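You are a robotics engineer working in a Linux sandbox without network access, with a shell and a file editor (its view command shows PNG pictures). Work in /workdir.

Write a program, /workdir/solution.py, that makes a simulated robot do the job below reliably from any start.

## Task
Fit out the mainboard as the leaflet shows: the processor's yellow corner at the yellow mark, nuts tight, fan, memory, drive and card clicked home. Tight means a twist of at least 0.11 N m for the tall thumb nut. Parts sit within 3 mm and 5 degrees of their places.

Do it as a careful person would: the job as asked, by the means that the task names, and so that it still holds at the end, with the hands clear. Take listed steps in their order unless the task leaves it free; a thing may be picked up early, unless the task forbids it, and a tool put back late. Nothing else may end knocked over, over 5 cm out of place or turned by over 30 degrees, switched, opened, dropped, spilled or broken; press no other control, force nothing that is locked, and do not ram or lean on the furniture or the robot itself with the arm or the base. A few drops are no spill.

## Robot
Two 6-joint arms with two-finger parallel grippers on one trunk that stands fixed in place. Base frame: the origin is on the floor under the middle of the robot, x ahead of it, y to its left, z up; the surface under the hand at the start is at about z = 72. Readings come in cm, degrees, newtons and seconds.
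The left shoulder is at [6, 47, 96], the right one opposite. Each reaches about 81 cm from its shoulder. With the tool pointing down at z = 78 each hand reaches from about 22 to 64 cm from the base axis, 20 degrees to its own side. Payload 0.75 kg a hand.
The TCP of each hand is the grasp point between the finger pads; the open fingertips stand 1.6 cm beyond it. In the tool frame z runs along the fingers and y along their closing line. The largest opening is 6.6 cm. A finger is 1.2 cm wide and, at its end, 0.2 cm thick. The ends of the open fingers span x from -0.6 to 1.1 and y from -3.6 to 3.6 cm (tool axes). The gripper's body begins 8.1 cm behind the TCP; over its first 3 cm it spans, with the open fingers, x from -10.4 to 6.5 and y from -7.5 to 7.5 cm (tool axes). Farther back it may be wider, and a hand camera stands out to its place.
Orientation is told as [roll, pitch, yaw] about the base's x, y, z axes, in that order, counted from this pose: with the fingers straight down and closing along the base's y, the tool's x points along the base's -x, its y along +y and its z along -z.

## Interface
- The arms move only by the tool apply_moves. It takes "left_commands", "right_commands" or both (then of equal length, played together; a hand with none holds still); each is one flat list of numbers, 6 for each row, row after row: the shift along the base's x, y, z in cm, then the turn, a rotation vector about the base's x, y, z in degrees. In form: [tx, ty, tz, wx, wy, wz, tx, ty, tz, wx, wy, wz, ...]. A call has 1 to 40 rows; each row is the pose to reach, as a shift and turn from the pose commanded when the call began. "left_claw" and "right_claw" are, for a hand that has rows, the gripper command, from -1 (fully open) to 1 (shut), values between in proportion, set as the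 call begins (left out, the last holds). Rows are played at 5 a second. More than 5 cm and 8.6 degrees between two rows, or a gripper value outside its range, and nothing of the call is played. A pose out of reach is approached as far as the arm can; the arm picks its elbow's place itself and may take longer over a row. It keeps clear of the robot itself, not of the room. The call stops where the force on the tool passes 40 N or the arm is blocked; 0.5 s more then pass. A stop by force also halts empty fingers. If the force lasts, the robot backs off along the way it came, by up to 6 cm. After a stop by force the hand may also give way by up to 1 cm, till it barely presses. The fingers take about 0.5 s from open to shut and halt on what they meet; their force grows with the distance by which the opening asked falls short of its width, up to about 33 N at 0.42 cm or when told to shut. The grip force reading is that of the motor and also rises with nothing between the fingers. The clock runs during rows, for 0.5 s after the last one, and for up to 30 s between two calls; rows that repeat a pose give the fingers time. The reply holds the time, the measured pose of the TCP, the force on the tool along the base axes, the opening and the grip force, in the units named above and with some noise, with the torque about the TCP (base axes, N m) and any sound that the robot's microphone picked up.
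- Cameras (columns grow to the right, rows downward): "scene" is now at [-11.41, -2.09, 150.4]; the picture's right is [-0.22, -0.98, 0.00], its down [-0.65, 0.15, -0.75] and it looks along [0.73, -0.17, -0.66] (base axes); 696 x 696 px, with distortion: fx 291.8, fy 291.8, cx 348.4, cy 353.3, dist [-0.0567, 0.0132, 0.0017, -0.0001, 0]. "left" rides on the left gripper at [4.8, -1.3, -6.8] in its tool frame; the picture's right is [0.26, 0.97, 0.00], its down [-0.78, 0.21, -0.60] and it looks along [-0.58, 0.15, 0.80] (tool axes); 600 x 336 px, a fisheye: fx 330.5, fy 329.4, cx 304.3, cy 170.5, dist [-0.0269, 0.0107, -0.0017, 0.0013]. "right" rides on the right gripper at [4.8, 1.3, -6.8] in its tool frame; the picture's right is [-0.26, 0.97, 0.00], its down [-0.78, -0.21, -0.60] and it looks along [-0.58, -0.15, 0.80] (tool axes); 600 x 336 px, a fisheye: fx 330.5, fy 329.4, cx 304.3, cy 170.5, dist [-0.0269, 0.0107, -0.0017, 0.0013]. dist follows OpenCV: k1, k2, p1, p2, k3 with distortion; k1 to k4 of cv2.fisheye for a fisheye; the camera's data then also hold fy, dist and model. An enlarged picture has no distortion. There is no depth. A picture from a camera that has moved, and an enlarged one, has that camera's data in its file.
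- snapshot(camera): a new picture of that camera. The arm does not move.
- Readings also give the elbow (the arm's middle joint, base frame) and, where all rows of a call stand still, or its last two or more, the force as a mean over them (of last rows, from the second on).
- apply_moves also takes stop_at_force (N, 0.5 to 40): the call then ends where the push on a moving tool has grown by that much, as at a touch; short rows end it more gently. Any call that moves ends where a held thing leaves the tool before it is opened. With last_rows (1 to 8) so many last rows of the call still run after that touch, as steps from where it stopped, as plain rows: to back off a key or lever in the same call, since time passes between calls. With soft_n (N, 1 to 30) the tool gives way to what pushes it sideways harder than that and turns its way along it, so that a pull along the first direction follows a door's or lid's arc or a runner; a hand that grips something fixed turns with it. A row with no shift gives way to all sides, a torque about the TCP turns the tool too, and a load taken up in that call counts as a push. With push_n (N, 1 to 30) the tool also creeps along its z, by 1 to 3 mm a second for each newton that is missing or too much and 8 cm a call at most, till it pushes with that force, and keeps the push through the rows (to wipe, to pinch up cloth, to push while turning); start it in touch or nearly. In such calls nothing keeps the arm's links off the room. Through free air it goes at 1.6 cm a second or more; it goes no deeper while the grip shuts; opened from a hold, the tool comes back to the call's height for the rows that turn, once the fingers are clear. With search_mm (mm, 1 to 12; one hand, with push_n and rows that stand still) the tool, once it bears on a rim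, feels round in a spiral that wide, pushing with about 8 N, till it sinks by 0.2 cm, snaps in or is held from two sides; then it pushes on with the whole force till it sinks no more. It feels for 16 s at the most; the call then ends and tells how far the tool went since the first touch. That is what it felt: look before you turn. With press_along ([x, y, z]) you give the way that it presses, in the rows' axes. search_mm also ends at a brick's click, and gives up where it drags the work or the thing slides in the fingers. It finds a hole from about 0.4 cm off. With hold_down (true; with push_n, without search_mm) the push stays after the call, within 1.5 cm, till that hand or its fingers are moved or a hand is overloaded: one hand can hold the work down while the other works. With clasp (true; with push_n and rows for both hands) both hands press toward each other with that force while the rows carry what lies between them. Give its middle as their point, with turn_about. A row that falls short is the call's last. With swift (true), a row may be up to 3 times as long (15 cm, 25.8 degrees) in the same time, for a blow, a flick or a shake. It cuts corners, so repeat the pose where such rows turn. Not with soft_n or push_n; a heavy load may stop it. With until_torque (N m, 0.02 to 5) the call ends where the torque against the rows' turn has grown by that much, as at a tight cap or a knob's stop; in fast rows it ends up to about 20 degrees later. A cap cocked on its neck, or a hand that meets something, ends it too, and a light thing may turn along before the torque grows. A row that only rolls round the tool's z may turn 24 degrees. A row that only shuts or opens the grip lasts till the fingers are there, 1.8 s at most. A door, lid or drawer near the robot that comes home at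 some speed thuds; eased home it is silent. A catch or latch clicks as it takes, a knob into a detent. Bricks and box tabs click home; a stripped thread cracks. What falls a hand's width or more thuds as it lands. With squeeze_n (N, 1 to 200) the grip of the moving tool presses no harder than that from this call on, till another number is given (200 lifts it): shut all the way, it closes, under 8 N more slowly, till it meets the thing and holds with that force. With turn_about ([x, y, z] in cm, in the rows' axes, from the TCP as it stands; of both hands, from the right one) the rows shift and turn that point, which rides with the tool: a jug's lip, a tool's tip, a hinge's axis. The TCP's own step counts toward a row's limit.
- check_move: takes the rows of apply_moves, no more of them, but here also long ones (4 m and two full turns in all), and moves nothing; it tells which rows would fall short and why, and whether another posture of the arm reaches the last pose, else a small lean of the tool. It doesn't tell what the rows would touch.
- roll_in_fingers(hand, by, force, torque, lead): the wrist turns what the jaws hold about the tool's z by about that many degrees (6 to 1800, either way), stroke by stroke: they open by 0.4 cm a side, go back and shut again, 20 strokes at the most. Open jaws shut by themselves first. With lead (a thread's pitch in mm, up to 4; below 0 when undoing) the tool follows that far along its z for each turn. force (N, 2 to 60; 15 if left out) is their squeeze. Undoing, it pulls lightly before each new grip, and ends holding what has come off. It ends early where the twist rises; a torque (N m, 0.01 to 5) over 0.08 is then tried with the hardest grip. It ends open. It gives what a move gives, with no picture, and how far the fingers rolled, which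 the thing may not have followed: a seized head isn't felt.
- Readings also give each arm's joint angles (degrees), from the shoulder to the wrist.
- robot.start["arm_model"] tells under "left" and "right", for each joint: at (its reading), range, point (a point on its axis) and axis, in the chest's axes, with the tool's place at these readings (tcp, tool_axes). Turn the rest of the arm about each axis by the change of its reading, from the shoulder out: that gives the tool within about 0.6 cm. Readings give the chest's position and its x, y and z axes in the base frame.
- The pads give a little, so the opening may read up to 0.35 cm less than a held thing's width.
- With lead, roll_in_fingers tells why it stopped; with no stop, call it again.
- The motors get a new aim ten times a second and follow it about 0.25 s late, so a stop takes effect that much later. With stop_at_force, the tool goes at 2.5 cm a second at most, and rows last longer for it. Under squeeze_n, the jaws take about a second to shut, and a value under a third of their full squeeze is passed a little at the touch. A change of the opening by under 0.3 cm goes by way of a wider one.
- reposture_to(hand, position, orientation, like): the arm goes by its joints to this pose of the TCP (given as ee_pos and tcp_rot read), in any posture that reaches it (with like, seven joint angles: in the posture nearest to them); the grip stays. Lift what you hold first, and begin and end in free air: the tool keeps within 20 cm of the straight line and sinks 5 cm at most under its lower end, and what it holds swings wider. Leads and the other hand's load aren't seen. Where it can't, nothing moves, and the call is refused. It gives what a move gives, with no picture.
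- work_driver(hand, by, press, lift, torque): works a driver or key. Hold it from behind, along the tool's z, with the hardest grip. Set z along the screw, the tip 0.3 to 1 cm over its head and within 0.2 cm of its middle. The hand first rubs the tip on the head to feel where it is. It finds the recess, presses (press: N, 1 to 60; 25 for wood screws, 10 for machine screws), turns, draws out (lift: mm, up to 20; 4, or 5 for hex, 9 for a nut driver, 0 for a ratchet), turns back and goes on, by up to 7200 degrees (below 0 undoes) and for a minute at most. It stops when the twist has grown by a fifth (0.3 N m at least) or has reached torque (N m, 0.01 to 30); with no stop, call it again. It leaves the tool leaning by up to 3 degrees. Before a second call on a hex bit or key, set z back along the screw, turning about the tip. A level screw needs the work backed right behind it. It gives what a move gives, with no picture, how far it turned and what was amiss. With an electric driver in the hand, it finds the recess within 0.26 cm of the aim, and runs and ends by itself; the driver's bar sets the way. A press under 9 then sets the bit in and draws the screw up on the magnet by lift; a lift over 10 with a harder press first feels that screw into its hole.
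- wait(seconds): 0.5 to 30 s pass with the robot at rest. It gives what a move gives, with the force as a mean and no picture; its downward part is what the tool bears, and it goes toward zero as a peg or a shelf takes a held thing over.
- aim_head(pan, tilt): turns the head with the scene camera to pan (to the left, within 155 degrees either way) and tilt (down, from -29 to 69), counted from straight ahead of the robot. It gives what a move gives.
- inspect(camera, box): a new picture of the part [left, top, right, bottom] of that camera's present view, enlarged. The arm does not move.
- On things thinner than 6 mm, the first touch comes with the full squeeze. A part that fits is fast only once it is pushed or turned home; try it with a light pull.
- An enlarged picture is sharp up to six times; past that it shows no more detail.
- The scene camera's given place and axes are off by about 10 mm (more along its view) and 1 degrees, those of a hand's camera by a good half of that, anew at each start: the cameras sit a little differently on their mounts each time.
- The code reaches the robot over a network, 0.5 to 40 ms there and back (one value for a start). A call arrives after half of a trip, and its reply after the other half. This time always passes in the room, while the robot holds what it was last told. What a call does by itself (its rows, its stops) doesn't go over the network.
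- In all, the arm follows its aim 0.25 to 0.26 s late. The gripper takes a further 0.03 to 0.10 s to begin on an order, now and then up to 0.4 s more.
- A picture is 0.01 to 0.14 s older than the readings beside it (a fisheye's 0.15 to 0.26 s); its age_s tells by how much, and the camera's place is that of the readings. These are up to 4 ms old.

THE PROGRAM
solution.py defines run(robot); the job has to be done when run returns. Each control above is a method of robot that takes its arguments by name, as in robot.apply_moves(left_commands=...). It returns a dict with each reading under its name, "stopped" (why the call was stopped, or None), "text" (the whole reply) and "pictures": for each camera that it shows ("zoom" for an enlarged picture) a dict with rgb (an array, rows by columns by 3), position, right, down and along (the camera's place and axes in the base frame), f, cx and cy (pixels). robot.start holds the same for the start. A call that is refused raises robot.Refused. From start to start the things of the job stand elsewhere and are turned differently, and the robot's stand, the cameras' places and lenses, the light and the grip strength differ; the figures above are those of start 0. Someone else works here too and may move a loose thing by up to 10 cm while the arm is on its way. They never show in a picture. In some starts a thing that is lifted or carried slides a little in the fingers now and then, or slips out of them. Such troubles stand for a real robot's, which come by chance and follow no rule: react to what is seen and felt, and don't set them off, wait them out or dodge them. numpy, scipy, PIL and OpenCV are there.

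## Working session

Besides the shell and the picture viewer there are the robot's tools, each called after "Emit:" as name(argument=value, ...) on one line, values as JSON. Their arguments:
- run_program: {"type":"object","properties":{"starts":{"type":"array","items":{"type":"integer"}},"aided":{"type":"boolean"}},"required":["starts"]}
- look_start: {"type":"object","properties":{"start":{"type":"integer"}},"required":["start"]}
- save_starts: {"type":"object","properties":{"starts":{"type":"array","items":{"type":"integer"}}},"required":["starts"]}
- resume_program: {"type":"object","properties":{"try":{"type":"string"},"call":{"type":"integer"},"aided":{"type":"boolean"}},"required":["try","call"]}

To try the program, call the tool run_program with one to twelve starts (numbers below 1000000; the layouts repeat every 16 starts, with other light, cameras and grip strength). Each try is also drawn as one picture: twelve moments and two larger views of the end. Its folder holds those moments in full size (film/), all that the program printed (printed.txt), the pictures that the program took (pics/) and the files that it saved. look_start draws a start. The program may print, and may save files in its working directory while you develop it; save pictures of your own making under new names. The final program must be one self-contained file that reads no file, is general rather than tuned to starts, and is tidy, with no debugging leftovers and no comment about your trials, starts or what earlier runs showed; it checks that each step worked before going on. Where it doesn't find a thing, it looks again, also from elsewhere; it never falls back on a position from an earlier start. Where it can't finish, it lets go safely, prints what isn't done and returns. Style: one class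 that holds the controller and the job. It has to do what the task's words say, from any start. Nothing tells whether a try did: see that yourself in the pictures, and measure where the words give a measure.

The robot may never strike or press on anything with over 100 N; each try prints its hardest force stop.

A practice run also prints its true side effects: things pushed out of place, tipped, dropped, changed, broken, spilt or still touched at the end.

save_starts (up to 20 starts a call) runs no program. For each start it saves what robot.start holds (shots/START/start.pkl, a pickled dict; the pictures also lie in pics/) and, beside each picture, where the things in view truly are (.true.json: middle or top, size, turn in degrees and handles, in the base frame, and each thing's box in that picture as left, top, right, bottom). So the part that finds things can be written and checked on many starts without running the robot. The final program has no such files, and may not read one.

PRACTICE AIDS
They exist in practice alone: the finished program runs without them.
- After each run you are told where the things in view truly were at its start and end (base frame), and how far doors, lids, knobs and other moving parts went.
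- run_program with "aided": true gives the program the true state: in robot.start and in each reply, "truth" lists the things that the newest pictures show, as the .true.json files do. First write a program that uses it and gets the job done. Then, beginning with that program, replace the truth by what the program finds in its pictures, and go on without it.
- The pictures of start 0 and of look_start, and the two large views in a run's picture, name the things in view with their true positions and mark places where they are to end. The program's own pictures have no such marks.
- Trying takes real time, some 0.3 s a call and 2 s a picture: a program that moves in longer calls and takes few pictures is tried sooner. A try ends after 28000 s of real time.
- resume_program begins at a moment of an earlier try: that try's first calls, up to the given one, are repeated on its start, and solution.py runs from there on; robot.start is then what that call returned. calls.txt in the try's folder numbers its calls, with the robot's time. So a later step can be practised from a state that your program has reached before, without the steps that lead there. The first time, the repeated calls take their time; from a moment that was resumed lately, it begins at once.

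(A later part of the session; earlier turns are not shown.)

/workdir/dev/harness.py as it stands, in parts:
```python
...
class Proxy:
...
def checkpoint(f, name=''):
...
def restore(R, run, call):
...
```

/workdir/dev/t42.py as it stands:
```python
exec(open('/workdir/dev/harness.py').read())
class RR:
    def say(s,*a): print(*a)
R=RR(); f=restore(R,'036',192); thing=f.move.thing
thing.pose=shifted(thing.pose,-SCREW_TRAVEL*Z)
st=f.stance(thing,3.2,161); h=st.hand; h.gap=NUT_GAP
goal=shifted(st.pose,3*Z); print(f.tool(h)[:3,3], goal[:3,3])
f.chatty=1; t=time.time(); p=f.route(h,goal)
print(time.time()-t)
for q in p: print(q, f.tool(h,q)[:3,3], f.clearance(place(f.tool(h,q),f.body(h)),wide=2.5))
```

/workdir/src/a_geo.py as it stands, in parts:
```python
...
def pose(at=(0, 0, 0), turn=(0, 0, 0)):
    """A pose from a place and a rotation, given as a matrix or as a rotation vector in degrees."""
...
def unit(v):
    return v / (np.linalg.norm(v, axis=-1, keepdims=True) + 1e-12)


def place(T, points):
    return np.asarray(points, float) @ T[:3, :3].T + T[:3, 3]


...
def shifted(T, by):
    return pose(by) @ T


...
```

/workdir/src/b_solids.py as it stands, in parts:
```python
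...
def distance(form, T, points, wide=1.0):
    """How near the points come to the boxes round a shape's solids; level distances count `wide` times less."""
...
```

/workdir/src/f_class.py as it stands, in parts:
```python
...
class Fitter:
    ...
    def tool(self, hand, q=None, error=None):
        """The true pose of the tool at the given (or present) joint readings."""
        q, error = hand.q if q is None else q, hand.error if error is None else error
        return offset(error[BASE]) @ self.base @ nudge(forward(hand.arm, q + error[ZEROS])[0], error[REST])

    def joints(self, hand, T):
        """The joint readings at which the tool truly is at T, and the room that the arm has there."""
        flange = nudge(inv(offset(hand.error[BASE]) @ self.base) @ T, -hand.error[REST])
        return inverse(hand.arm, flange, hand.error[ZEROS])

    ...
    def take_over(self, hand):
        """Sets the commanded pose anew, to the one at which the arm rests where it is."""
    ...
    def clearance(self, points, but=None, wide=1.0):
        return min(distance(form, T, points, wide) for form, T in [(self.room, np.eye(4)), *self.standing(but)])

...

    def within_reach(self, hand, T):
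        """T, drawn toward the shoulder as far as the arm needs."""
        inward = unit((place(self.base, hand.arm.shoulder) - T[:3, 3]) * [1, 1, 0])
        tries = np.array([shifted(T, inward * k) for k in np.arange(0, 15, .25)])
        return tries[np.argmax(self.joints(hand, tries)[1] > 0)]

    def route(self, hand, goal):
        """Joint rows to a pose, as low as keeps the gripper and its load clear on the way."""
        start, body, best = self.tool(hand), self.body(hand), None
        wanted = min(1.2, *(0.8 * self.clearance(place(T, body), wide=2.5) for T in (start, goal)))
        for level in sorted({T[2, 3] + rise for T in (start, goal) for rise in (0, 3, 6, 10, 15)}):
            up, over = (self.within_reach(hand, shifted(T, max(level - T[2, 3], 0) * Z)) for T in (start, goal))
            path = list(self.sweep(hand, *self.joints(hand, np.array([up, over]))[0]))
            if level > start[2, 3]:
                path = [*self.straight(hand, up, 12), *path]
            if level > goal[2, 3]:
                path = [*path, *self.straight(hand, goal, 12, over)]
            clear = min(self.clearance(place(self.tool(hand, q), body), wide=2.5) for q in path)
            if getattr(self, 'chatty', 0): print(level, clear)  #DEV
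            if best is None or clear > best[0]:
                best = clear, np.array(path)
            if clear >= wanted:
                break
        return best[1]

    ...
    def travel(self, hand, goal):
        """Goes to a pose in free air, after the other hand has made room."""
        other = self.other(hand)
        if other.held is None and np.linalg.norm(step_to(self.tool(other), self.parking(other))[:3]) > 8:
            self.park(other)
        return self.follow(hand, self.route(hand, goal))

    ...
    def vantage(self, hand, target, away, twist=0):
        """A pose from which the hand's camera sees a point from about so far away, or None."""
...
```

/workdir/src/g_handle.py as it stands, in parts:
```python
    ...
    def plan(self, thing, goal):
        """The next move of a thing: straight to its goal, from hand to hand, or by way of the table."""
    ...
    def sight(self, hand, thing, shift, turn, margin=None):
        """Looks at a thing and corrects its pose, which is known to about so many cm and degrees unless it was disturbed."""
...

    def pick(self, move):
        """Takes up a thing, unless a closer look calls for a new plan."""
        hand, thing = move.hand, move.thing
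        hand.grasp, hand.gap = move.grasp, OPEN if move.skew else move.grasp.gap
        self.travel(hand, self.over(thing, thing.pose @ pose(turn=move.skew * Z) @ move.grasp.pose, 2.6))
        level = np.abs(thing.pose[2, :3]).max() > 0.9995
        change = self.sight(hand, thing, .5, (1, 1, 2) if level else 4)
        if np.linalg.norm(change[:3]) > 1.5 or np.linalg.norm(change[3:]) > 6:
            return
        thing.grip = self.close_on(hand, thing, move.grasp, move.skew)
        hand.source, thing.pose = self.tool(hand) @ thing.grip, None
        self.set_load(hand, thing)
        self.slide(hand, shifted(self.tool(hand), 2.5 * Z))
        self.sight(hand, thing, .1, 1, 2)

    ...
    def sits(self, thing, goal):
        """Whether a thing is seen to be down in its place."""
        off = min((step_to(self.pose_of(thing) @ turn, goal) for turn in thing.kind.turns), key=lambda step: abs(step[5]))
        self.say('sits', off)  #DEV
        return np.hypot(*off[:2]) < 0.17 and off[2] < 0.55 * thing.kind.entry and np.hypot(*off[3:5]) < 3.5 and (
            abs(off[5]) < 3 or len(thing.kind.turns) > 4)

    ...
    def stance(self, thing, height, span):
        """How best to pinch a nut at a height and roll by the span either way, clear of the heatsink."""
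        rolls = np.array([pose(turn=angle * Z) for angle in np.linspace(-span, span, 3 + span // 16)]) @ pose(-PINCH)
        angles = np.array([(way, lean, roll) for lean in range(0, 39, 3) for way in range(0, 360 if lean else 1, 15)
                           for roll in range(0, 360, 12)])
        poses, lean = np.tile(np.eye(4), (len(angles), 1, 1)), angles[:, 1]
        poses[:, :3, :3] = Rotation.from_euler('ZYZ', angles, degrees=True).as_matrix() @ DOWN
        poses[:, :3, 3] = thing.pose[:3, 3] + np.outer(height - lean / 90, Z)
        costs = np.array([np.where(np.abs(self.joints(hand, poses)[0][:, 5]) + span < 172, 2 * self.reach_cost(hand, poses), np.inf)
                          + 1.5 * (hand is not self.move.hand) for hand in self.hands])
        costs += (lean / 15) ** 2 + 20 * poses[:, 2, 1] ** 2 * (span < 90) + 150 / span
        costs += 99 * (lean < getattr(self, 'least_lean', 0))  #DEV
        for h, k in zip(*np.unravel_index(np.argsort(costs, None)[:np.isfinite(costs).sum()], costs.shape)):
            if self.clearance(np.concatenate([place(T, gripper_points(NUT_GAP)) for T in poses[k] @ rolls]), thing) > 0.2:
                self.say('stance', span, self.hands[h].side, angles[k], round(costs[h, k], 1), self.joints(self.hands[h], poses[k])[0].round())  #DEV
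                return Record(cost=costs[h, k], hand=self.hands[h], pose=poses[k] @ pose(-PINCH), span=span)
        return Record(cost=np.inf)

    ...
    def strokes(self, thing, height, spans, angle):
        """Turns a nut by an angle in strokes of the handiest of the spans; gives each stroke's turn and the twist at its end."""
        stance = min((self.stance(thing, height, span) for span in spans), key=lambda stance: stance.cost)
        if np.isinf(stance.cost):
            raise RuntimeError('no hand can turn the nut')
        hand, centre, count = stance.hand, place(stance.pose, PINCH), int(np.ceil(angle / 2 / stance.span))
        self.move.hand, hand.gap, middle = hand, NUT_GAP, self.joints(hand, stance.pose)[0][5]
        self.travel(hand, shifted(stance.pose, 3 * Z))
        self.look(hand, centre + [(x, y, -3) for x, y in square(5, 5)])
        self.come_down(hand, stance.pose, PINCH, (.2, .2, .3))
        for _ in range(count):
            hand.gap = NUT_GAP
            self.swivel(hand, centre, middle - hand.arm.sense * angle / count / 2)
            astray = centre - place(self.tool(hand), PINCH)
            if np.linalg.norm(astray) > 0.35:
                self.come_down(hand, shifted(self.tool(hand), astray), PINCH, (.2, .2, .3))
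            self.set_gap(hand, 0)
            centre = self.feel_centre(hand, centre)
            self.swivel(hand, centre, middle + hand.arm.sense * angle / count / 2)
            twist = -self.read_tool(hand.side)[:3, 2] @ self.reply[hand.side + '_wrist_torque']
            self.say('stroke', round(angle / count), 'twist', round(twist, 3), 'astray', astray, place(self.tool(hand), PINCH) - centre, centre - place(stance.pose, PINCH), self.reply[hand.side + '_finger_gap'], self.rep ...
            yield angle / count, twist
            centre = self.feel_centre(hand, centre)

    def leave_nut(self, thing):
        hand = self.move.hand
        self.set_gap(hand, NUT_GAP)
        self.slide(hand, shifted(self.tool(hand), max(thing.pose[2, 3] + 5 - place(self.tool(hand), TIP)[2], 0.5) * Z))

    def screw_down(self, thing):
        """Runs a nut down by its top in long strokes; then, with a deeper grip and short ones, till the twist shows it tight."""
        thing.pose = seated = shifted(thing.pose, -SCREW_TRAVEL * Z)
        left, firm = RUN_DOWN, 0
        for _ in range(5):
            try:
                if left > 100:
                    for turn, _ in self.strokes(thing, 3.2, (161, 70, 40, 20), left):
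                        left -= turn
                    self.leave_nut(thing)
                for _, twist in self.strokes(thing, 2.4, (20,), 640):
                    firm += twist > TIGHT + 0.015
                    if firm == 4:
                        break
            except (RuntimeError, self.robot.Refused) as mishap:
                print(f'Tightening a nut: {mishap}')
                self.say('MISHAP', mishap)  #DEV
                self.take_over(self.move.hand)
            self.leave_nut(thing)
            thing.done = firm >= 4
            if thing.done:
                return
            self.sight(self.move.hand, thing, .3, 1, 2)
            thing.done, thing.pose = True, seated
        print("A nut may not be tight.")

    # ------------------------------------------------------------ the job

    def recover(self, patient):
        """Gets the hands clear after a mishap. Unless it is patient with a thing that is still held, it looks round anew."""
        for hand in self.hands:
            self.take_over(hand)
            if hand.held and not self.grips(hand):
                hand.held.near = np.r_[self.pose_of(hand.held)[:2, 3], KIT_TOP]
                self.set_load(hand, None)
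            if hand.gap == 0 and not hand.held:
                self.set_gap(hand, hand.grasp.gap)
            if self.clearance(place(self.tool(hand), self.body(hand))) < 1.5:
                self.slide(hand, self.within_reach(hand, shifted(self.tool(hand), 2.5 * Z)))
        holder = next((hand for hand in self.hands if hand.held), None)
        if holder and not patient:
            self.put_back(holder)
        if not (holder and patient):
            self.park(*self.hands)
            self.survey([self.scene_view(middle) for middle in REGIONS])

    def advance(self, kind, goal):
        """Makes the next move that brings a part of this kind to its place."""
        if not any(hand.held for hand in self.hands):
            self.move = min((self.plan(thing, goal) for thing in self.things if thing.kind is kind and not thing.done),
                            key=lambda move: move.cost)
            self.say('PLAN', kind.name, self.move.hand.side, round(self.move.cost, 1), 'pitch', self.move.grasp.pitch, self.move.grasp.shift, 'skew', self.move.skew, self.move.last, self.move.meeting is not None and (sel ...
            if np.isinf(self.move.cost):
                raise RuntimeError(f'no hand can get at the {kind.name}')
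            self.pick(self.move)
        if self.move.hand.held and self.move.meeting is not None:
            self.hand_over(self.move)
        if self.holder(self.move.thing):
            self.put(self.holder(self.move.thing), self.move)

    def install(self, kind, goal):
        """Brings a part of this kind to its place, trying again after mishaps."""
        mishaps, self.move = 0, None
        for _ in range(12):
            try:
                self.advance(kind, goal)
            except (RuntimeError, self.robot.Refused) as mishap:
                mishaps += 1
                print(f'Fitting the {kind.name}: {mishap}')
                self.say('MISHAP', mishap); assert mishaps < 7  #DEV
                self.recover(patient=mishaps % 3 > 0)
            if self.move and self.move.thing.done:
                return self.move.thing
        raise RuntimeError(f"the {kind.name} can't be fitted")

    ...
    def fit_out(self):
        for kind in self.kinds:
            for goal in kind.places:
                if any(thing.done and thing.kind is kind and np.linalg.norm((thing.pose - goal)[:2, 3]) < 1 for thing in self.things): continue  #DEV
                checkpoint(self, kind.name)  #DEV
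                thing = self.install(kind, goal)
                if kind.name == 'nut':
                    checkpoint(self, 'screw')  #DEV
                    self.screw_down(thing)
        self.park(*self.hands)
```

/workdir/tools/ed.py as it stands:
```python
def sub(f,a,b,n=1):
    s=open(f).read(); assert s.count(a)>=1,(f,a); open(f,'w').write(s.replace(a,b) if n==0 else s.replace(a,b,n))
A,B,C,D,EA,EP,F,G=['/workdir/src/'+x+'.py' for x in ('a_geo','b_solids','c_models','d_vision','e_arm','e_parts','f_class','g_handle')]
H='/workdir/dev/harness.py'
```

```bash
cd /workdir; export OMP_NUM_THREADS=1 OPENBLAS_NUM_THREADS=1; cat > /tmp/e.py <<'E'
exec(open('/workdir/tools/ed.py').read())
sub(F,'''    def within_reach(self, hand, T):
        """T, drawn toward the shoulder as far as the arm needs."""
        inward = unit((place(self.base, hand.arm.shoulder) - T[:3, 3]) * [1, 1, 0])
        tries = np.array([shifted(T, inward * k) for k in np.arange(0, 15, .25)])
        return tries[np.argmax(self.joints(hand, tries)[1] > 0)]
''','''    def raised(self, hand, T, rise):
        """T raised, and drawn toward the shoulder as far as the arm needs."""
        inward, ways = unit((place(self.base, hand.arm.shoulder) - T[:3, 3]) * [1, 1, 0]), np.arange(0, 15, .25)
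        tries = np.array([shifted(T, max(rise, 0) * Z + way * inward) for way in ways])
        room = np.minimum(self.joints(hand, tries)[1], min(self.joints(hand, T)[1], 10))
        return tries[np.argmax(room + 9 * room.clip(None, 0) - ways)]
''')
sub(F,'''(self.within_reach(hand, shifted(T, max(level - T[2, 3], 0) * Z)) for T in (start, goal))''','''(self.raised(hand, T, level - T[2, 3]) for T in (start, goal))''')
sub(F,'''            if getattr(self, 'chatty', 0): print(level, clear)  #DEV
''','')
sub(F,'''        return min(distance(form, T, points, wide) for form, T in [(self.room, np.eye(4)), *self.standing(but)])''',
'''        return min(distance(self.room, np.eye(4), points, min(wide, 1.5)),
                   *(distance(form, T, points, wide) for form, T in self.standing(but)))''')
sub(G,'''self.within_reach(hand, shifted(self.tool(hand), 2.5 * Z))''','''self.raised(hand, self.tool(hand), 2.5)''')
# nut
sub(G,'''pose=poses[k] @ pose(-PINCH), span=span)''','''pose=poses[k] @ pose(-PINCH), span=span, lean=lean[k])''')
sub(G,'''            self.say('stroke', round(angle / count), 'twist', round(twist, 3),''','''            prying = 0.015 * self.reply[hand.side + '_grip_force'] * np.sin(stance.lean * DEG)
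            self.say('stroke', round(angle / count), 'twist', round(twist, 3), round(prying, 3),''')
sub(G,'''            yield angle / count, twist
''','''            yield angle / count, twist - prying
''')
s=open(G).read(); a=s.index('    def screw_down'); b=s.index('    # ------------------------------------------------------------ the job')
s=s[:a]+'''    def screw_down(self, thing):
        """Runs a nut down by its top in long strokes; then, with a deeper grip and short ones, till the twist shows it tight."""
        standing, turned, firm = thing.pose, 0, 0
        thing.pose = shifted(standing, -SCREW_TRAVEL * Z)
        for _ in range(6):
            try:
                if turned < RUN_DOWN - 100:
                    for turn, _ in self.strokes(thing, 3.2, (161, 70, 40, 20), RUN_DOWN - turned):
                        turned += turn
                    self.leave_nut(thing)
                for turn, twist in self.strokes(thing, 2.4, (20,), 560):
                    turned, firm = turned + turn, firm + (twist > TIGHT + 0.015)
                    if firm == 4:
                        break
            except (RuntimeError, self.robot.Refused) as mishap:
                print(f'Tightening a nut: {mishap}')
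                self.say('MISHAP', mishap)  #DEV
                self.take_over(self.move.hand)
            self.leave_nut(thing)
            if firm == 4:
                return
            if turned > 1.45 * RUN_DOWN:
                break
            if turned < 700:
                thing.done, thing.pose = False, standing
                self.travel(self.move.hand, self.vantage(self.move.hand, place(standing, 2 * Z), 14))
                self.sight(self.move.hand, thing, .3, 1, 2)
                thing.done, thing.pose = True, shifted(standing, -SCREW_TRAVEL * Z)
        print("The twist doesn't show for sure that a nut is tight.")

'''+s[b:]
open(G,'w').write(s)
sub(G,'''        if np.linalg.norm(change[:3]) > 1.5 or np.linalg.norm(change[3:]) > 6:
            return
''','''        if self.sits(thing, goal) and not thing.kind.clicks:
            thing.done, thing.pose = True, goal
        if thing.done or np.linalg.norm(change[:3]) > 1.5 or np.linalg.norm(change[3:]) > 6:
            return
''')
sub(G,'''    def pick(self, move):
        """Takes up a thing, unless a closer look calls for a new plan."""''','''    def pick(self, move, goal):
        """Takes up a thing, unless a closer look shows it at its goal already, or calls for a new plan."""''')
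sub(G,'self.pick(self.move)','self.pick(self.move, goal)')
sub(G,'''        self.say('sits', off)  #DEV''','''        if np.hypot(*off[:2]) < 2: self.say('sits', off)  #DEV''')
sub(G,'''                self.advance(kind, goal)
            except''','''                self.advance(kind, goal)
                if self.move.thing.done and kind.name == 'nut':
                    checkpoint(self, 'screw')  #DEV
                    self.screw_down(self.move.thing)
            except''')
sub(G,'''                return self.move.thing
''','''                return
''')
sub(G,'''                thing = self.install(kind, goal)
                if kind.name == 'nut':
                    checkpoint(self, 'screw')  #DEV
                    self.screw_down(thing)
''','''                self.install(kind, goal)
''')
E
python /tmp/e.py; python dev/t42.py | tail -22
cat > solution.py <<'E'
exec(open('/workdir/dev/harness.py').read())
def run(robot):
    R=Proxy(robot); R.watch=True; f=self=restore(R,'031',126); thing=f.move.thing
    try:
        f.least_lean=30; f.screw_down(thing); f.least_lean=0
        for _ in f.strokes(thing,2.4,(20,),200): pass
        f.leave_nut(thing)
    except Exception: R.say(traceback.format_exc()); print(traceback.format_exc())
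    pickle.dump(R.log,open('log.pkl','wb'))
E
```

```text
0.05307579040527344
[ -0.06 -26.76 127.19  -0.25  82.58  -2.95] [-13.82 -44.14  28.06] 3.0
[  2.23 -23.03 123.73  -0.27  81.85  -2.79] [-11.77 -43.22  28.38] 3.0
[  4.52 -19.3  120.27  -0.28  81.11  -2.64] [ -9.74 -42.13  28.58] 3.0
[  6.8  -15.58 116.81  -0.29  80.38  -2.49] [ -7.75 -40.87  28.66] 3.0
[  9.09 -11.85 113.36  -0.3   79.65  -2.34] [ -5.81 -39.45  28.61] 3.0
[ 11.38  -8.12 109.9   -0.32  78.91  -2.18] [ -3.94 -37.87  28.42] 3.0
[ 13.67  -4.39 106.44  -0.33  78.18  -2.03] [ -2.16 -36.14  28.12] 3.0
[ 15.95  -0.66 102.98  -0.34  77.45  -1.88] [ -0.49 -34.25  27.68] 3.0
[18.24  3.07 99.53 -0.35 76.72 -1.73] [  1.06 -32.24  27.12] 3.0
[20.53  6.8  96.07 -0.37 75.98 -1.57] [  2.46 -30.09  26.44] 3.0
[22.82 10.52 92.61 -0.38 75.25 -1.42] [  3.71 -27.83  25.63] 3.0
[25.1  14.25 89.16 -0.39 74.52 -1.27] [  4.8  -25.47  24.7 ] 2.8248943843445034
[27.39 17.98 85.7  -0.4  73.78 -1.12] [  5.7  -23.03  23.66] 2.322163617747063
[29.68 21.71 82.24 -0.42 73.05 -0.96] [  6.41 -20.51  22.51] 1.9538294987252176
[31.97 25.44 78.78 -0.43 72.32 -0.81] [  6.93 -17.95  21.25] 1.7253779862004137
[34.25 29.17 75.33 -0.44 71.59 -0.66] [  7.23 -15.35  19.89] 1.641125003645373
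[36.54 32.9  71.87 -0.45 70.85 -0.51] [  7.33 -12.73  18.44] 1.7041641263559009
[38.83 36.62 68.41 -0.47 70.12 -0.35] [  7.22 -10.12  16.89] 1.9163270993704675
[41.11 40.35 64.95 -0.48 69.39 -0.2 ] [ 6.88 -7.54 15.26] 2.278157631203076
[43.4  44.08 61.5  -0.49 68.65 -0.05] [ 6.34 -5.   13.54] 2.788898763500935
[45.69 47.81 58.04 -0.5  67.92  0.1 ] [ 5.58 -2.52 11.76] 1.7897085252855756
```

Emit:
resume_program(try="031_start3", call=126, aided=true)

```text
start 3: the program ran to its end; ended at 445 s after 150 calls; force stops 0; side effects: none; picture: runs/037_start3/film.png
truly, at the start (base frame, cm): processor middle [37.0, 16.0, 74.4], turned -90.0 degrees; finned heatsink middle [45.8, 36.6, 74.5], turned -30.0 degrees; tall thumb nut middle [32.5, 12.5, 75.1], turned 167.0 degrees; tall thumb nut middle [25.2, 19.0, 73.9], turned 167.0 degrees; tall thumb nut middle [31.6, 25.9, 75.1], turned 144.0 degrees; tall thumb nut middle [33.0, 37.1, 73.9], turned -74.0 degrees; white heatsink fan middle [45.5, 16.0, 73.9], turned -90.0 degrees; red memory stick middle [29.9, -26.5, 75.0], turned 180.0 degrees; red memory stick middle [34.9, -26.5, 75.0], turned 180.0 degrees; plug-in drive middle [32.5, -38.0, 75.0], turned -90.0 degrees; graphics card middle [43.8, -27.0, 76.7], turned -90.0 degrees; test mainboard middle [40.3, -3.0, 75.6], turned -90.0 degrees; blue kit board middle [38.5, -3.0, 73.2], turned -90.0 degrees; mainboard leaflet middle [64.3, 7.6, 85.7], turned -89.0 degrees
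truly, at the end (base frame, cm): finned heatsink middle [42.8, -1.2, 77.5], turned 91.0 degrees; tall thumb nut middle [45.8, 2.7, 78.4], turned 14.0 degrees; tall thumb nut middle [25.2, 19.0, 73.9], turned 167.0 degrees; tall thumb nut middle [31.6, 25.9, 75.1], turned 144.0 degrees; tall thumb nut middle [33.0, 37.1, 73.9], turned -74.0 degrees; white heatsink fan middle [45.5, 16.0, 73.9], turned -90.0 degrees; red memory stick middle [29.9, -26.5, 75.0], turned 180.0 degrees; red memory stick middle [34.9, -26.5, 75.0], turned 180.0 degrees; plug-in drive middle [32.5, -38.0, 75.0], turned -90.0 degrees; graphics card middle [43.8, -27.0, 76.7], turned -90.0 degrees; test mainboard middle [40.2, -2.7, 75.6], turned -89.0 degrees; blue kit board middle [38.5, -3.0, 73.2], turned -90.0 degrees; mainboard leaflet middle [64.3, 7.6, 85.7], turned -89.0 degrees; laptop battery middle [28.0, -64.0, 72.8], turned -89.0 degrees; solid state drive middle [37.0, -60.0, 72.7], turned -92.0 degrees; blue parts tray middle [32.5, -71.0, 72.9], turned -90.0 degrees
```

```bash
cd /workdir; grep -v "    follow" runs/037*/log.txt | cut -c1-230 | head -70; cat runs/037*/printed.txt
```

```text
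[126 251s] stance 161 left [ 90  30 264] 5.5 [42. 48. 71. 31. 42. 10.]
[126 251s] stance 70 left [ 90  30 180] 6.7 [ 42.  48.  71.  31.  42. -74.]
[126 251s] stance 40 left [90 30  0] 8.4 [ 42.  48.  71.  31.  42. 106.]
[126 251s] stance 20 left [ 90  30 180] 12.1 [ 42.  48.  71.  31.  42. -74.]
[128 257s] learn 0.7 2850 [-0.03  0.09 -0.13  0.2  -0.01 -0.02]
[134 270s] stroke 321 twist 0.065 0.177 astray [ 0.09  0.04 -0.06] [ 0.04 -0.04  0.11] [-0.09 -0.17  0.  ] 1.87 23.6 
[137 279s] stroke 321 twist 0.18 0.175 astray [-0.05 -0.17 -0.04] [0.06 0.04 0.11] [-0.08 -0.2   0.  ] 1.9 23.3 
[140 287s] stroke 321 twist 0.125 0.172 astray [-0.07 -0.16 -0.11] [-0.02  0.04  0.05] [-0.08 -0.17  0.  ] 1.86 23.0 
[143 295s] stroke 321 twist 0.044 0.172 astray [-0.08 -0.14 -0.06] [0.06 0.02 0.03] [-0.08 -0.14  0.  ] 1.88 22.9 
[146 303s] stroke 321 twist 0.096 0.175 astray [-0.15 -0.12 -0.07] [-0.04 -0.01  0.01] [-0.08 -0.12  0.  ] 1.89 23.4 
[149 311s] stroke 321 twist 0.12 0.171 astray [-0.05 -0.16 -0.01] [-0.02  0.04  0.01] [-0.07 -0.11  0.  ] 1.88 22.8 
[152 319s] stroke 321 twist 0.123 0.172 astray [-0.07 -0.14  0.07] [-0.    0.04 -0.06] [-0.08 -0.08  0.  ] 1.89 23.0 
[154 323s] stance 20 left [ 90  30 168] 12.4 [ 42.  49.  72.  31.  41. -86.]
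[156 326s] learn 0.69 2409 [-0.05  0.15 -0.03 -0.01  0.39  0.09]
[161 332s] stroke 40 twist 0.264 0.173 astray [-0.06  0.01 -0.09] [ 0.09 -0.07  0.15] [-0.07 -0.01  0.  ] 1.59 23.1 ([45.8, 2.5, 78.5], 78.0)
[165 335s] stroke 40 twist 0.138 0.173 astray [-0.16 -0.16 -0.13] [0.07 0.08 0.13] [-0.06 -0.05  0.  ] 1.6 23.1 ([45.8, 2.6, 78.4], 47.0)
[169 339s] stroke 40 twist 0.189 0.175 astray [-0.18 -0.12 -0.12] [0.07 0.01 0.09] [-0.09 -0.06  0.  ] 1.59 23.4 ([45.8, 2.6, 78.4], 17.0)
[173 342s] stroke 40 twist 0.193 0.175 astray [-0.17 -0.12 -0.12] [0.07 0.04 0.1 ] [-0.09 -0.09  0.  ] 1.59 23.3 ([45.8, 2.6, 78.4], -13.0)
[177 345s] stroke 40 twist 0.169 0.171 astray [-0.14 -0.2  -0.09] [0.07 0.08 0.12] [-0.1  -0.11  0.  ] 1.6 22.8 ([45.8, 2.6, 78.4], -45.0)
[181 349s] stroke 40 twist 0.286 0.173 astray [-0.19 -0.18 -0.16] [0.03 0.05 0.16] [-0.11 -0.12  0.  ] 1.59 23.1 ([45.8, 2.6, 78.4], -73.0)
[185 352s] stroke 40 twist 0.233 0.174 astray [-0.16 -0.13 -0.17] [0.05 0.05 0.18] [-0.1  -0.12  0.  ] 1.62 23.2 ([45.8, 2.6, 78.4], -103.0)
[189 355s] stroke 40 twist 0.171 0.174 astray [-0.1  -0.11 -0.19] [-0.01 -0.02  0.23] [-0.08 -0.12  0.  ] 1.61 23.2 ([45.8, 2.6, 78.4], -133.0)
[193 358s] stroke 40 twist 0.227 0.172 astray [-0.11 -0.09 -0.21] [0.02 0.02 0.16] [-0.09 -0.12  0.  ] 1.63 22.9 ([45.8, 2.6, 78.4], -164.0)
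[197 361s] stroke 40 twist 0.223 0.173 astray [-0.18 -0.14 -0.2 ] [0.04 0.05 0.23] [-0.08 -0.12  0.  ] 1.62 23.1 ([45.8, 2.6, 78.4], 166.0)
[201 365s] stroke 40 twist 0.15 0.17 astray [-0.08 -0.1  -0.24] [-0.01  0.06  0.29] [-0.06 -0.13  0.  ] 1.62 22.7 ([45.8, 2.6, 78.4], 136.0)
[205 368s] stroke 40 twist 0.209 0.172 astray [-0.09 -0.11 -0.28] [0.03 0.08 0.27] [-0.07 -0.11  0.  ] 1.61 22.9 ([45.8, 2.6, 78.4], 106.0)
[209 371s] stroke 40 twist 0.228 0.166 astray [-0.06 -0.07 -0.31] [0.03 0.03 0.3 ] [-0.07 -0.11  0.  ] 1.63 22.1 ([45.8, 2.6, 78.4], 76.0)
[218 384s] stroke 40 twist 0.311 0.173 astray [-0.14 -0.02 -0.34] [-0.08 -0.12  0.36] [-0.04 -0.11  0.  ] 1.62 23.1 ([45.9, 2.6, 78.4], 49.0)
[220 387s] stance 20 left [ 90  30 168] 12.4 [ 42.  49.  72.  32.  41. -86.]
[222 389s] learn 0.72 2377 [-0.03  0.1   0.04 -0.15  0.13 -0.04]
[229 398s] stroke 40 twist 0.264 0.174 astray [ 0.03 -0.04  0.08] [ 0.21  0.26 -0.12] [-0.06 -0.01  0.  ] 1.54 23.2 ([45.8, 2.6, 78.4], 33.0)
[233 402s] stroke 40 twist 0.318 0.17 astray [ 0.01 -0.01  0.02] [ 0.13  0.14 -0.07] [-0.1  -0.04  0.  ] 1.58 22.7 ([45.8, 2.7, 78.4], 27.0)
[237 405s] stroke 40 twist 0.241 0.17 astray [-0.08 -0.02  0.01] [ 0.15  0.1  -0.06] [-0.13 -0.06  0.  ] 1.59 22.7 ([45.8, 2.7, 78.4], 24.0)
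[241 408s] stroke 40 twist 0.341 0.171 astray [-0.03 -0.03 -0.03] [ 0.09  0.14 -0.04] [-0.11 -0.1   0.  ] 1.55 22.8 ([45.8, 2.7, 78.4], 21.0)
[245 412s] stroke 40 twist 0.272 0.175 astray [ 0.    0.02 -0.01] [ 0.07  0.1  -0.03] [-0.13 -0.11  0.  ] 1.57 23.3 ([45.7, 2.7, 78.4], 20.0)
[249 415s] stroke 40 twist 0.351 0.168 astray [-0.21  0.06 -0.17] [-0.    0.08  0.09] [-0.13 -0.11  0.  ] 1.6 22.4 ([45.7, 2.7, 78.4], 18.0)
[251 418s] stance 20 left [120   9 144] 9.2 [ 49.  55.  55.   1.  60. -53.]
[253 422s] learn 0.76 4116 [0.04 0.21 0.08 0.16 0.32 1.03]
[258 428s] stroke 40 twist 0.043 0.053 astray [ 0.16 -0.1   0.27] [-0.    0.01 -0.24] [-0.09 -0.02  0.  ] 1.5 22.7 ([45.7, 2.7, 78.4], 16.0)
[262 431s] stroke 40 twist 0.056 0.053 astray [-0.02  0.05  0.28] [-0.05 -0.13 -0.25] [-0.12 -0.02  0.  ] 1.51 22.7 ([45.7, 2.7, 78.4], 15.0)
[266 434s] stroke 40 twist 0.028 0.054 astray [-0.07  0.08  0.26] [-0.01 -0.05 -0.3 ] [-0.12 -0.03  0.  ] 1.49 22.9 ([45.7, 2.7, 78.4], 15.0)
[270 438s] stroke 40 twist 0.093 0.053 astray [-0.01  0.06  0.28] [-0.07 -0.13 -0.27] [-0.12 -0.04  0.  ] 1.51 22.6 ([45.7, 2.7, 78.4], 14.0)
[274 441s] stroke 40 twist -0.003 0.054 astray [-0.11  0.16  0.24] [-0.08 -0.13 -0.22] [-0.1  -0.03  0.  ] 1.49 23.0 ([45.8, 2.7, 78.4], 14.0)
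```

```bash
cd /workdir; for r in 032 033 034 035; do echo == $r; grep -v "    follow" runs/$r*/log.txt | grep -v "learn" | cut -c1-200 | tail -32; done
```

```text
== 032
[218 403s] stroke 35 3374 0.066 [ 0.03  0.04 -0.    0.03] [-0.66 -0.26 -0.26 -0.26] [-1.05 -0.41  0.1 ] 0.03 ([45.1, 4.4, 78.4], 16.0)
[229 418s] stroke 35 3444 0.096 [0.03 0.01 0.01 0.01] [-0.82 -0.12 -0.12 -0.12] [-1.09 -0.43 -0.15] 0.01 ([44.8, 4.6, 78.4], 16.0)
[235 424s] stroke 35 3514 0.136 [ 0.    0.03  0.04 -0.  ] [-0.72 -0.22 -0.22 -0.22] [-0.37  0.24 -0.26] 0.03 ([44.8, 4.6, 78.4], 17.0)
[241 430s] stroke 12 3538 -0.02 [ 0.02 -0.   -0.02  0.02] [-0.52 -0.12 -0.12 -0.12] [-0.33 -0.27 -0.1 ] 0.02 ([44.8, 4.6, 78.4], 17.0)
[255 450s] stroke 12 3562 -0.043 [ 0.01  0.   -0.02  0.02] [-0.25 -0.05 -0.05 -0.05] [-0.21  0.01 -0.07] 0.0 ([44.8, 4.6, 78.4], 17.0)
[261 456s] stroke 12 3586 0.051 [-0.02 -0.02 -0.01 -0.02] [-0.35 -0.05 -0.05 -0.05] [-0.13 -0.13  0.03] 0.01 ([44.8, 4.6, 78.4], 18.0)
[267 461s] stroke 12 3610 0.022 [ 0.05  0.   -0.03 -0.04] [-0.35 -0.05 -0.05 -0.05] [-0.1  -0.06  0.16] 0.0 ([44.8, 4.6, 78.4], 18.0)
[275 475s] stroke 168 3946 0.248 [ 0.   -0.08 -0.04 -0.06] [-0.3 -0.3 -0.3 -0.3] [-0.28  0.22 -0.24] 0.0 ([44.8, 4.6, 78.4], 18.0)
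[281 482s] stroke 35 4016 0.019 [-0.03  0.03  0.02 -0.01] [-0.7 -0.  -0.  -0. ] [-0.05 -0.25  0.21] 0.01 ([44.8, 4.6, 78.4], 28.0)
[288 490s] stroke 35 4086 0.028 [ 0.03 -0.03 -0.01 -0.01] [-0.5 -0.1 -0.1 -0.1] [-0.15 -0.03  0.25] 0.01 ([44.8, 4.6, 78.4], 28.0)
[288 490s] time_s: 489.8
left_ee_pos: [45.11, 1.02, 81.16]
left_tcp_rot: [12.6, -0.8, -90.9]
left_force: [0.0, 0.6, 0.7]
left_mean force: [-1.3, 2.64, -0.74]
left_wrist_torque: [0.01, 0.01, 0.01]
left_finger_gap: 0.01
left_grip_force: 18.0
left_joint angles: [52.7, 56.2, 0.0, 47.4, -10.1, 68.2, -35.1]
left_elbow: [23.19, 24.64, 107.55]
right_ee_pos: [24.2, -47.83, 99.73]
right_tcp_rot: [-0.1, 3.4, 0.7]
right_force: [-0.3, -0.9, 0.2]
right_mean force: [-0.08, 0.37, -0.07]
right_wrist_torque: [-0.02, -0.01, 0.0]
right_finger_gap: 4.95
right_grip_force: 0.1
right_joint angles: [-2.4, -30.6, 0.0, 130.6, -0.3, 83.4, -3.1]
right_elbow: [-4.06, -46.56, 124.82]
chest position: [-0.01, 0.0, 96.01]
chest axes: [[1.0, 0.0, 0.0], [0.0, 1.0, 0.0], [0.0, 0.0, 1.0]]
head pan, tilt: [3.5, 51.8]
== 033
[264 432s] step 0 [-0.11 -0.07 -0.03] -0.068 -0.4 [-16.1, 16.6, -0.4] 1.47 ([45.3, 2.8, 78.4], 19.0)
[268 434s] step 5 [-0.2  -0.12 -0.13] -0.148 -0.3 [-12.1, 13.6, -0.2] 1.47 ([45.3, 2.8, 78.4], 18.0)
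[272 437s] step 10 [-0.13 -0.15 -0.13] -0.139 -0.5 [10.8, -14.7, 4.0] 1.48 ([45.3, 2.8, 78.4], 18.0)
[276 440s] step 15 [-0.13 -0.12 -0.14] -0.131 -0.5 [10.0, -14.1, 4.6] 1.49 ([45.3, 2.8, 78.4], 17.0)
[280 443s] step 20 [-0.11 -0.09 -0.1 ] -0.097 -0.6 [3.0, -6.2, 2.7] 1.48 ([45.3, 2.8, 78.4], 17.0)
[286 449s] grip [-0.01 -0.11  2.4 ] 1.49 23.0 [0.06 0.05 0.06] ([45.3, 2.8, 78.4], 17.0)
[290 451s] step -15 [-0.09 -0.06 -0.08] -0.075 -0.4 [-13.1, 15.4, 0.4] 1.5 ([45.3, 2.8, 78.4], 17.0)
[294 454s] step -10 [-0.07 -0.08 -0.08] -0.074 -0.5 [0.7, -1.3, 0.9] 1.49 ([45.3, 2.8, 78.4], 16.0)
[298 457s] step -5 [-0.05 -0.06 -0.01] -0.04 -0.4 [0.0, -1.3, 1.2] 1.48 ([45.3, 2.8, 78.4], 16.0)
[302 460s] step 0 [-0.12 -0.06 -0.06] -0.08 -0.5 [-10.0, 11.4, 1.0] 1.48 ([45.4, 2.8, 78.4], 16.0)
[306 462s] step 5 [-0.16 -0.09 -0.11] -0.117 -0.5 [-4.3, 3.1, 0.1] 1.48 ([45.4, 2.8, 78.4], 16.0)
[310 465s] step 10 [-0.14 -0.1  -0.13] -0.124 -0.5 [-5.9, 5.0, 1.2] 1.48 ([45.4, 2.8, 78.4], 15.0)
[314 468s] step 15 [-0.14 -0.09 -0.08] -0.101 -0.3 [-9.8, 9.4, 0.2] 1.5 ([45.4, 2.8, 78.4], 14.0)
[318 471s] step 20 [-0.16 -0.14 -0.13] -0.145 -0.7 [9.5, -12.4, 4.2] 1.5 ([45.4, 2.8, 78.4], 14.0)
[324 476s] grip [-0.03 -0.16  2.35] 1.5 22.7 [ 0.01 -0.02 -0.03] ([45.4, 2.8, 78.4], 14.0)
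[328 478s] step -15 [ 0.1   0.03 -0.02] 0.033 0.0 [-2.5, 3.1, 0.0] 1.5 ([45.4, 2.8, 78.4], 14.0)
[332 481s] step -10 [0.1  0.07 0.03] 0.064 0.1 [4.9, -6.8, 2.4] 1.49 ([45.4, 2.8, 78.4], 15.0)
[336 484s] step -5 [0.01 0.03 0.02] 0.017 -0.1 [5.9, -6.6, 1.7] 1.47 ([45.4, 2.8, 78.4], 15.0)
[340 487s] step 0 [0.15 0.07 0.1 ] 0.103 0.4 [-16.8, 18.3, -0.1] 1.47 ([45.4, 2.8, 78.4], 16.0)
[344 489s] step 5 [0.17 0.09 0.04] 0.098 0.1 [8.9, -10.0, 3.3] 1.47 ([45.4, 2.8, 78.4], 17.0)
[348 492s] step 10 [0.12 0.01 0.06] 0.061 0.0 [9.4, -10.5, 3.4] 1.47 ([45.4, 2.8, 78.4], 22.0)
[352 495s] step 15 [0.1  0.02 0.01] 0.045 0.2 [12.2, -14.3, 4.0] 1.47 ([45.4, 2.8, 78.4], 26.0)
[356 498s] step 20 [0.13 0.04 0.06] 0.074 0.5 [-9.0, 10.5, -0.2] 1.47 ([45.4, 2.8, 78.4], 31.0)
[362 504s] grip [ 0.11 -0.08  2.41] 1.47 22.9 [-0.06  0.01  0.02] ([45.4, 2.8, 78.4], 31.0)
[366 507s] step -15 [0.09 0.   0.03] 0.038 0.3 [12.3, -14.0, 3.5] 1.47 ([45.4, 2.8, 78.4], 33.0)
[370 510s] step -10 [0.14 0.06 0.03] 0.076 0.5 [-1.7, 1.9, -0.7] 1.47 ([45.4, 2.8, 78.4], 37.0)
[374 512s] step -5 [0.12 0.07 0.07] 0.086 0.4 [-11.2, 13.2, 0.4] 1.47 ([45.4, 2.8, 78.4], 42.0)
[378 515s] step 0 [0.05 0.03 0.06] 0.047 0.2 [0.4, 1.3, -0.8] 1.47 ([45.4, 2.8, 78.4], 48.0)
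[382 518s] step 5 [0.08 0.04 0.02] 0.044 0.5 [-10.0, 13.7, -0.3] 1.47 ([45.4, 2.8, 78.4], 52.0)
[386 520s] step 10 [0.09 0.06 0.03] 0.058 0.4 [-11.1, 13.0, -0.5] 1.47 ([45.4, 2.8, 78.4], 57.0)
[390 523s] step 15 [0.08 0.04 0.04] 0.052 0.3 [-10.5, 13.5, 0.3] 1.47 ([45.4, 2.8, 78.4], 62.0)
[394 526s] step 20 [0.05 0.02 0.03] 0.035 0.2 [-16.8, 19.1, 0.3] 1.47 ([45.4, 2.8, 78.4], 67.0)
== 034
[233 406s] checkpoint lined
[234 409s] down 1 [-0.02  0.01  0.05  0.05  0.12 -0.08] [-6.9, 8.7, 4.3]
[236 410s] sight nut True [(0.69, 0.22), (0.69, 0.22)] 322 [ 0.    0.01 -0.02  0.64  0.23 -0.22]
[236 410s] sits [ 0.03 -0.04 -0.06  0.6   0.1  -0.06]
[240 416s] sight nut True [(0.72, 0.27), (0.72, 0.27)] 367 [-0.03  0.02  0.    0.03 -0.14  1.15]
[240 416s] sits [ 0.   -0.02 -0.04  0.64 -0.05  1.21]
[240 416s] checkpoint screw
[240 416s] stance right 0 0.3500000000000001
[248 438s] stroke 168 twist 0.027 0.68 astray [ 0.02  0.03 -0.04] [-0.02  0.01 -0.05] [-0.02] 1.51 23.3 ([45.9, -5.3, 78.8], 33.0)
[254 450s] stroke 168 twist 0.034 0.53 astray [-0.1  -0.19 -0.19] [-0.02 -0.06 -0.04] [0.0] 1.48 23.3 ([45.9, -5.3, 78.7], 58.0)
[258 458s] stroke 168 twist 0.034 0.83 astray [ 0.04 -0.03  0.07] [-0.02 -0.03 -0.09] [-0.01] 1.48 22.4 ([45.9, -5.3, 78.6], 78.0)
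[262 467s] stroke 168 twist 0.005 0.83 astray [-0.08 -0.05  0.  ] [ 0.03  0.03 -0.05] [0.01] 1.48 23.0 ([45.9, -5.3, 78.6], 103.0)
[268 479s] stroke 168 twist -0.004 0.83 astray [-0.1  -0.21 -0.17] [0.02 0.06 0.04] [-0.01] 1.47 22.4 ([45.9, -5.3, 78.5], 132.0)
[272 487s] stroke 168 twist 0.055 0.93 astray [-0.06 -0.07 -0.1 ] [0.02 0.03 0.03] [0.0] 1.48 23.0 ([45.9, -5.3, 78.4], 162.0)
[277 496s] stroke 100 twist 0.067 0.93 astray [-0.   -0.16 -0.25] [ 0.02 -0.03  0.05] [0.01] 1.49 22.6 ([45.9, -5.3, 78.4], -37.0)
[281 500s] stroke 42 twist 0.09 0.93 astray [ 0.1   0.05 -0.  ] [ 0.02 -0.02 -0.04] [0.02] 1.5 22.8 ([45.9, -5.3, 78.4], -104.0)
[285 504s] stroke 42 twist 0.131 1.43 astray [-0.03 -0.01 -0.05] [-0.12  0.    0.05] [-0.01] 1.5 23.0 ([45.9, -5.3, 78.4], -157.0)
[289 508s] stroke 42 twist 0.107 1.03 astray [-0.    0.04 -0.12] [-0.06 -0.02  0.17] [0.01] 1.5 23.1 ([45.9, -5.3, 78.4], -168.0)
[299 523s] stroke 42 twist 0.029 0.53 astray [ 0.13 -0.12 -0.19] [ 0.04 -0.   -0.02] [0.03] 1.51 22.7 ([45.9, -5.3, 78.4], -168.0)
[303 527s] stroke 42 twist 0.03 0.73 astray [ 0.08 -0.02  0.04] [-0.03  0.02 -0.02] [0.02] 1.49 23.2 ([45.8, -5.3, 78.4], -168.0)
[309 536s] stroke 42 twist 0.039 0.93 astray [0.09 0.01 0.29] [-0.   -0.01 -0.09] [0.0] 1.5 23.3 ([45.8, -5.3, 78.4], -168.0)
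[313 540s] stroke 42 twist 0.027 0.93 astray [0.11 0.08 0.07] [-0.03 -0.03  0.02] [0.03] 1.53 22.7 ([45.8, -5.3, 78.4], -168.0)
[317 544s] stroke 42 twist 0.018 0.93 astray [ 0.04 -0.02  0.01] [ 0.04 -0.04 -0.  ] [-0.0] 1.49 22.8 ([45.8, -5.3, 78.4], -168.0)
[321 548s] stroke 42 twist 0.04 0.53 astray [ 0.01 -0.07  0.02] [ 0.1  -0.01 -0.01] [0.02] 1.5 23.6 ([45.8, -5.4, 78.4], -168.0)
[325 553s] stroke 42 twist 0.041 0.93 astray [ 0.01 -0.1  -0.09] [ 0.08 -0.02  0.1 ] [0.0] 1.51 22.9 ([45.8, -5.4, 78.4], -169.0)
[329 557s] stroke 42 twist 0.04 0.93 astray [ 0.07 -0.13 -0.18] [ 0.06 -0.01  0.17] [0.02] 1.49 22.8 ([45.8, -5.4, 78.4], -169.0)
[333 561s] stroke 42 twist 0.069 0.53 astray [ 0.09 -0.09 -0.14] [ 0.06 -0.01  0.2 ] [0.04] 1.47 23.3 ([45.8, -5.4, 78.4], -169.0)
[338 567s] stroke 42 twist 0.039 0.93 astray [ 0.23 -0.13 -0.31] [ 0.05 -0.02  0.16] [-0.02] 1.53 23.1 ([45.8, -5.4, 78.4], -169.0)
[342 571s] stroke 42 twist -0.001 0.93 astray [ 0.07 -0.07 -0.11] [-0.01 -0.    0.14] [0.02] 1.52 23.5 ([45.8, -5.4, 78.4], -169.0)
[345 574s] sight nut True [(0.66, 0.07), (0.67, 0.08)] 341 [-0.02  0.01 -0.15 -0.01  0.84  0.35]
[345 574s] sits [-0.02  0.01 -0.15 -0.01  0.84  0.35]
[345 574s] twists [ 0.09  0.13  0.11  0.03  0.03  0.04  0.03  0.02  0.04  0.04  0.04  0.07  0.04 -0.  ] True
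== 035
[271 432s] step 16 [0.05 0.05] 0.05 0.3 1.5 ([45.8, 2.4, 78.4], 37.0)
[274 434s] step 20 [0.1  0.05] 0.076 0.5 1.5 ([45.8, 2.4, 78.4], 33.0)
[280 441s] grip [-0.11 -0.2   2.48] 1.5 23.3 [-0.03 -0.03 -0.03]
[283 443s] step -16 [0.09 0.05] 0.07 0.4 1.5 ([45.8, 2.4, 78.4], 30.0)
[286 445s] step -12 [0.06 0.04] 0.049 0.2 1.5 ([45.8, 2.4, 78.4], 26.0)
[289 446s] step -8 [0.05 0.06] 0.056 0.2 1.5 ([45.8, 2.4, 78.4], 22.0)
[292 448s] step -4 [0.1  0.09] 0.098 0.4 1.5 ([45.8, 2.4, 78.4], 18.0)
[295 450s] step 0 [0.06 0.04] 0.048 0.5 1.5 ([45.8, 2.4, 78.4], 14.0)
[298 452s] step 4 [0.11 0.07] 0.09 0.3 1.5 ([45.8, 2.4, 78.4], 10.0)
[301 454s] step 8 [0.08 0.07] 0.075 0.5 1.5 ([45.8, 2.4, 78.4], 7.0)
[304 456s] step 12 [0.14 0.11] 0.125 0.5 1.5 ([45.8, 2.4, 78.4], 3.0)
[307 458s] step 16 [0.13 0.06] 0.094 0.5 1.5 ([45.8, 2.4, 78.4], 0.0)
[310 460s] step 20 [0.12 0.1 ] 0.111 0.6 1.5 ([45.8, 2.4, 78.4], -3.0)
[316 466s] fast [0.08 0.1 ] 1.5 ([45.8, 2.4, 78.4], -19.0)
[322 471s] fast [0.17 0.15] 1.5 ([45.8, 2.4, 78.4], -19.0)
[328 477s] fast [0.14 0.12] 1.51 ([45.8, 2.4, 78.4], -21.0)
[334 482s] fast [0.19 0.14] 1.5 ([45.8, 2.4, 78.4], -23.0)
[340 488s] fast [0.17 0.12] 1.53 ([45.8, 2.5, 78.4], -24.0)
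[346 494s] mid [0.27 0.21] 1.5 ([45.8, 2.4, 78.4], -25.0)
[352 501s] mid [0.28 0.21] 1.48 ([45.8, 2.4, 78.4], -26.0)
[358 507s] mid [0.19 0.19] 1.38 ([45.8, 2.4, 78.4], -26.0)
[360 510s] stance left 3 0.3260175969615865
[375 539s] stroke 42 twist 0.096 1.07 astray [ 0.11 -0.1  -0.75] [-0.09  0.04  0.16] [0.08] 1.48 22.7 ([45.8, 2.4, 78.4], -27.0)
[383 551s] stroke 42 twist 0.075 0.46 astray [ 0.14 -0.22  0.02] [-0.06  0.32 -0.19] [0.01] 1.51 22.9 ([45.8, 2.4, 78.4], -27.0)
[392 567s] Traceback (most recent call last):
  File "solution.py", line 58, in run
    for span in [42]*5: self.stroke(hand, centre, span)
                        ~~~~~~~~~~~^^^^^^^^^^^^^^^^^^^^
  File "fitter", line 742, in stroke
  File "fitter", line 730, in feel
RuntimeError: the fingers slid off the nut
```

```bash
cd /workdir; grep -l "roll_in_fingers\|until_torque" runs/*/calls.txt runs/*/log.txt runs/*/printed.txt 2>/dev/null; grep -h "roll_in_fingers" runs/*/log.txt runs/*/printed.txt | cut -c1-330 | head -50; ls runs/035*/ | head -20
```

```text
runs/018_start3/calls.txt
runs/024_start3/calls.txt
runs/018_start3/log.txt
runs/024_start3/log.txt
[97 225s] roll_in_fingers ['fingers rolled: 153.0', 'strokes: 5', 'stopped: the arm has no room for the strokes']
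[100 258s] roll_in_fingers ['fingers rolled: 3.0', 'strokes: 3', 'stopped: the arm has no room for the strokes']
[103 294s] roll_in_fingers ['fingers rolled: 3.0', 'strokes: 3', 'stopped: the arm has no room for the strokes']
[106 318s] roll_in_fingers ['fingers rolled: 14.0', 'strokes: 3', 'stopped: the arm has no room for the strokes']
[205 473s] roll_in_fingers ['fingers rolled: 26.0', 'strokes: 2', 'stopped: the grip shut on nothing']
calls.txt
film
film.png
log.pkl
log.txt
pics
printed.txt
solution.py
state_169.pkl
```

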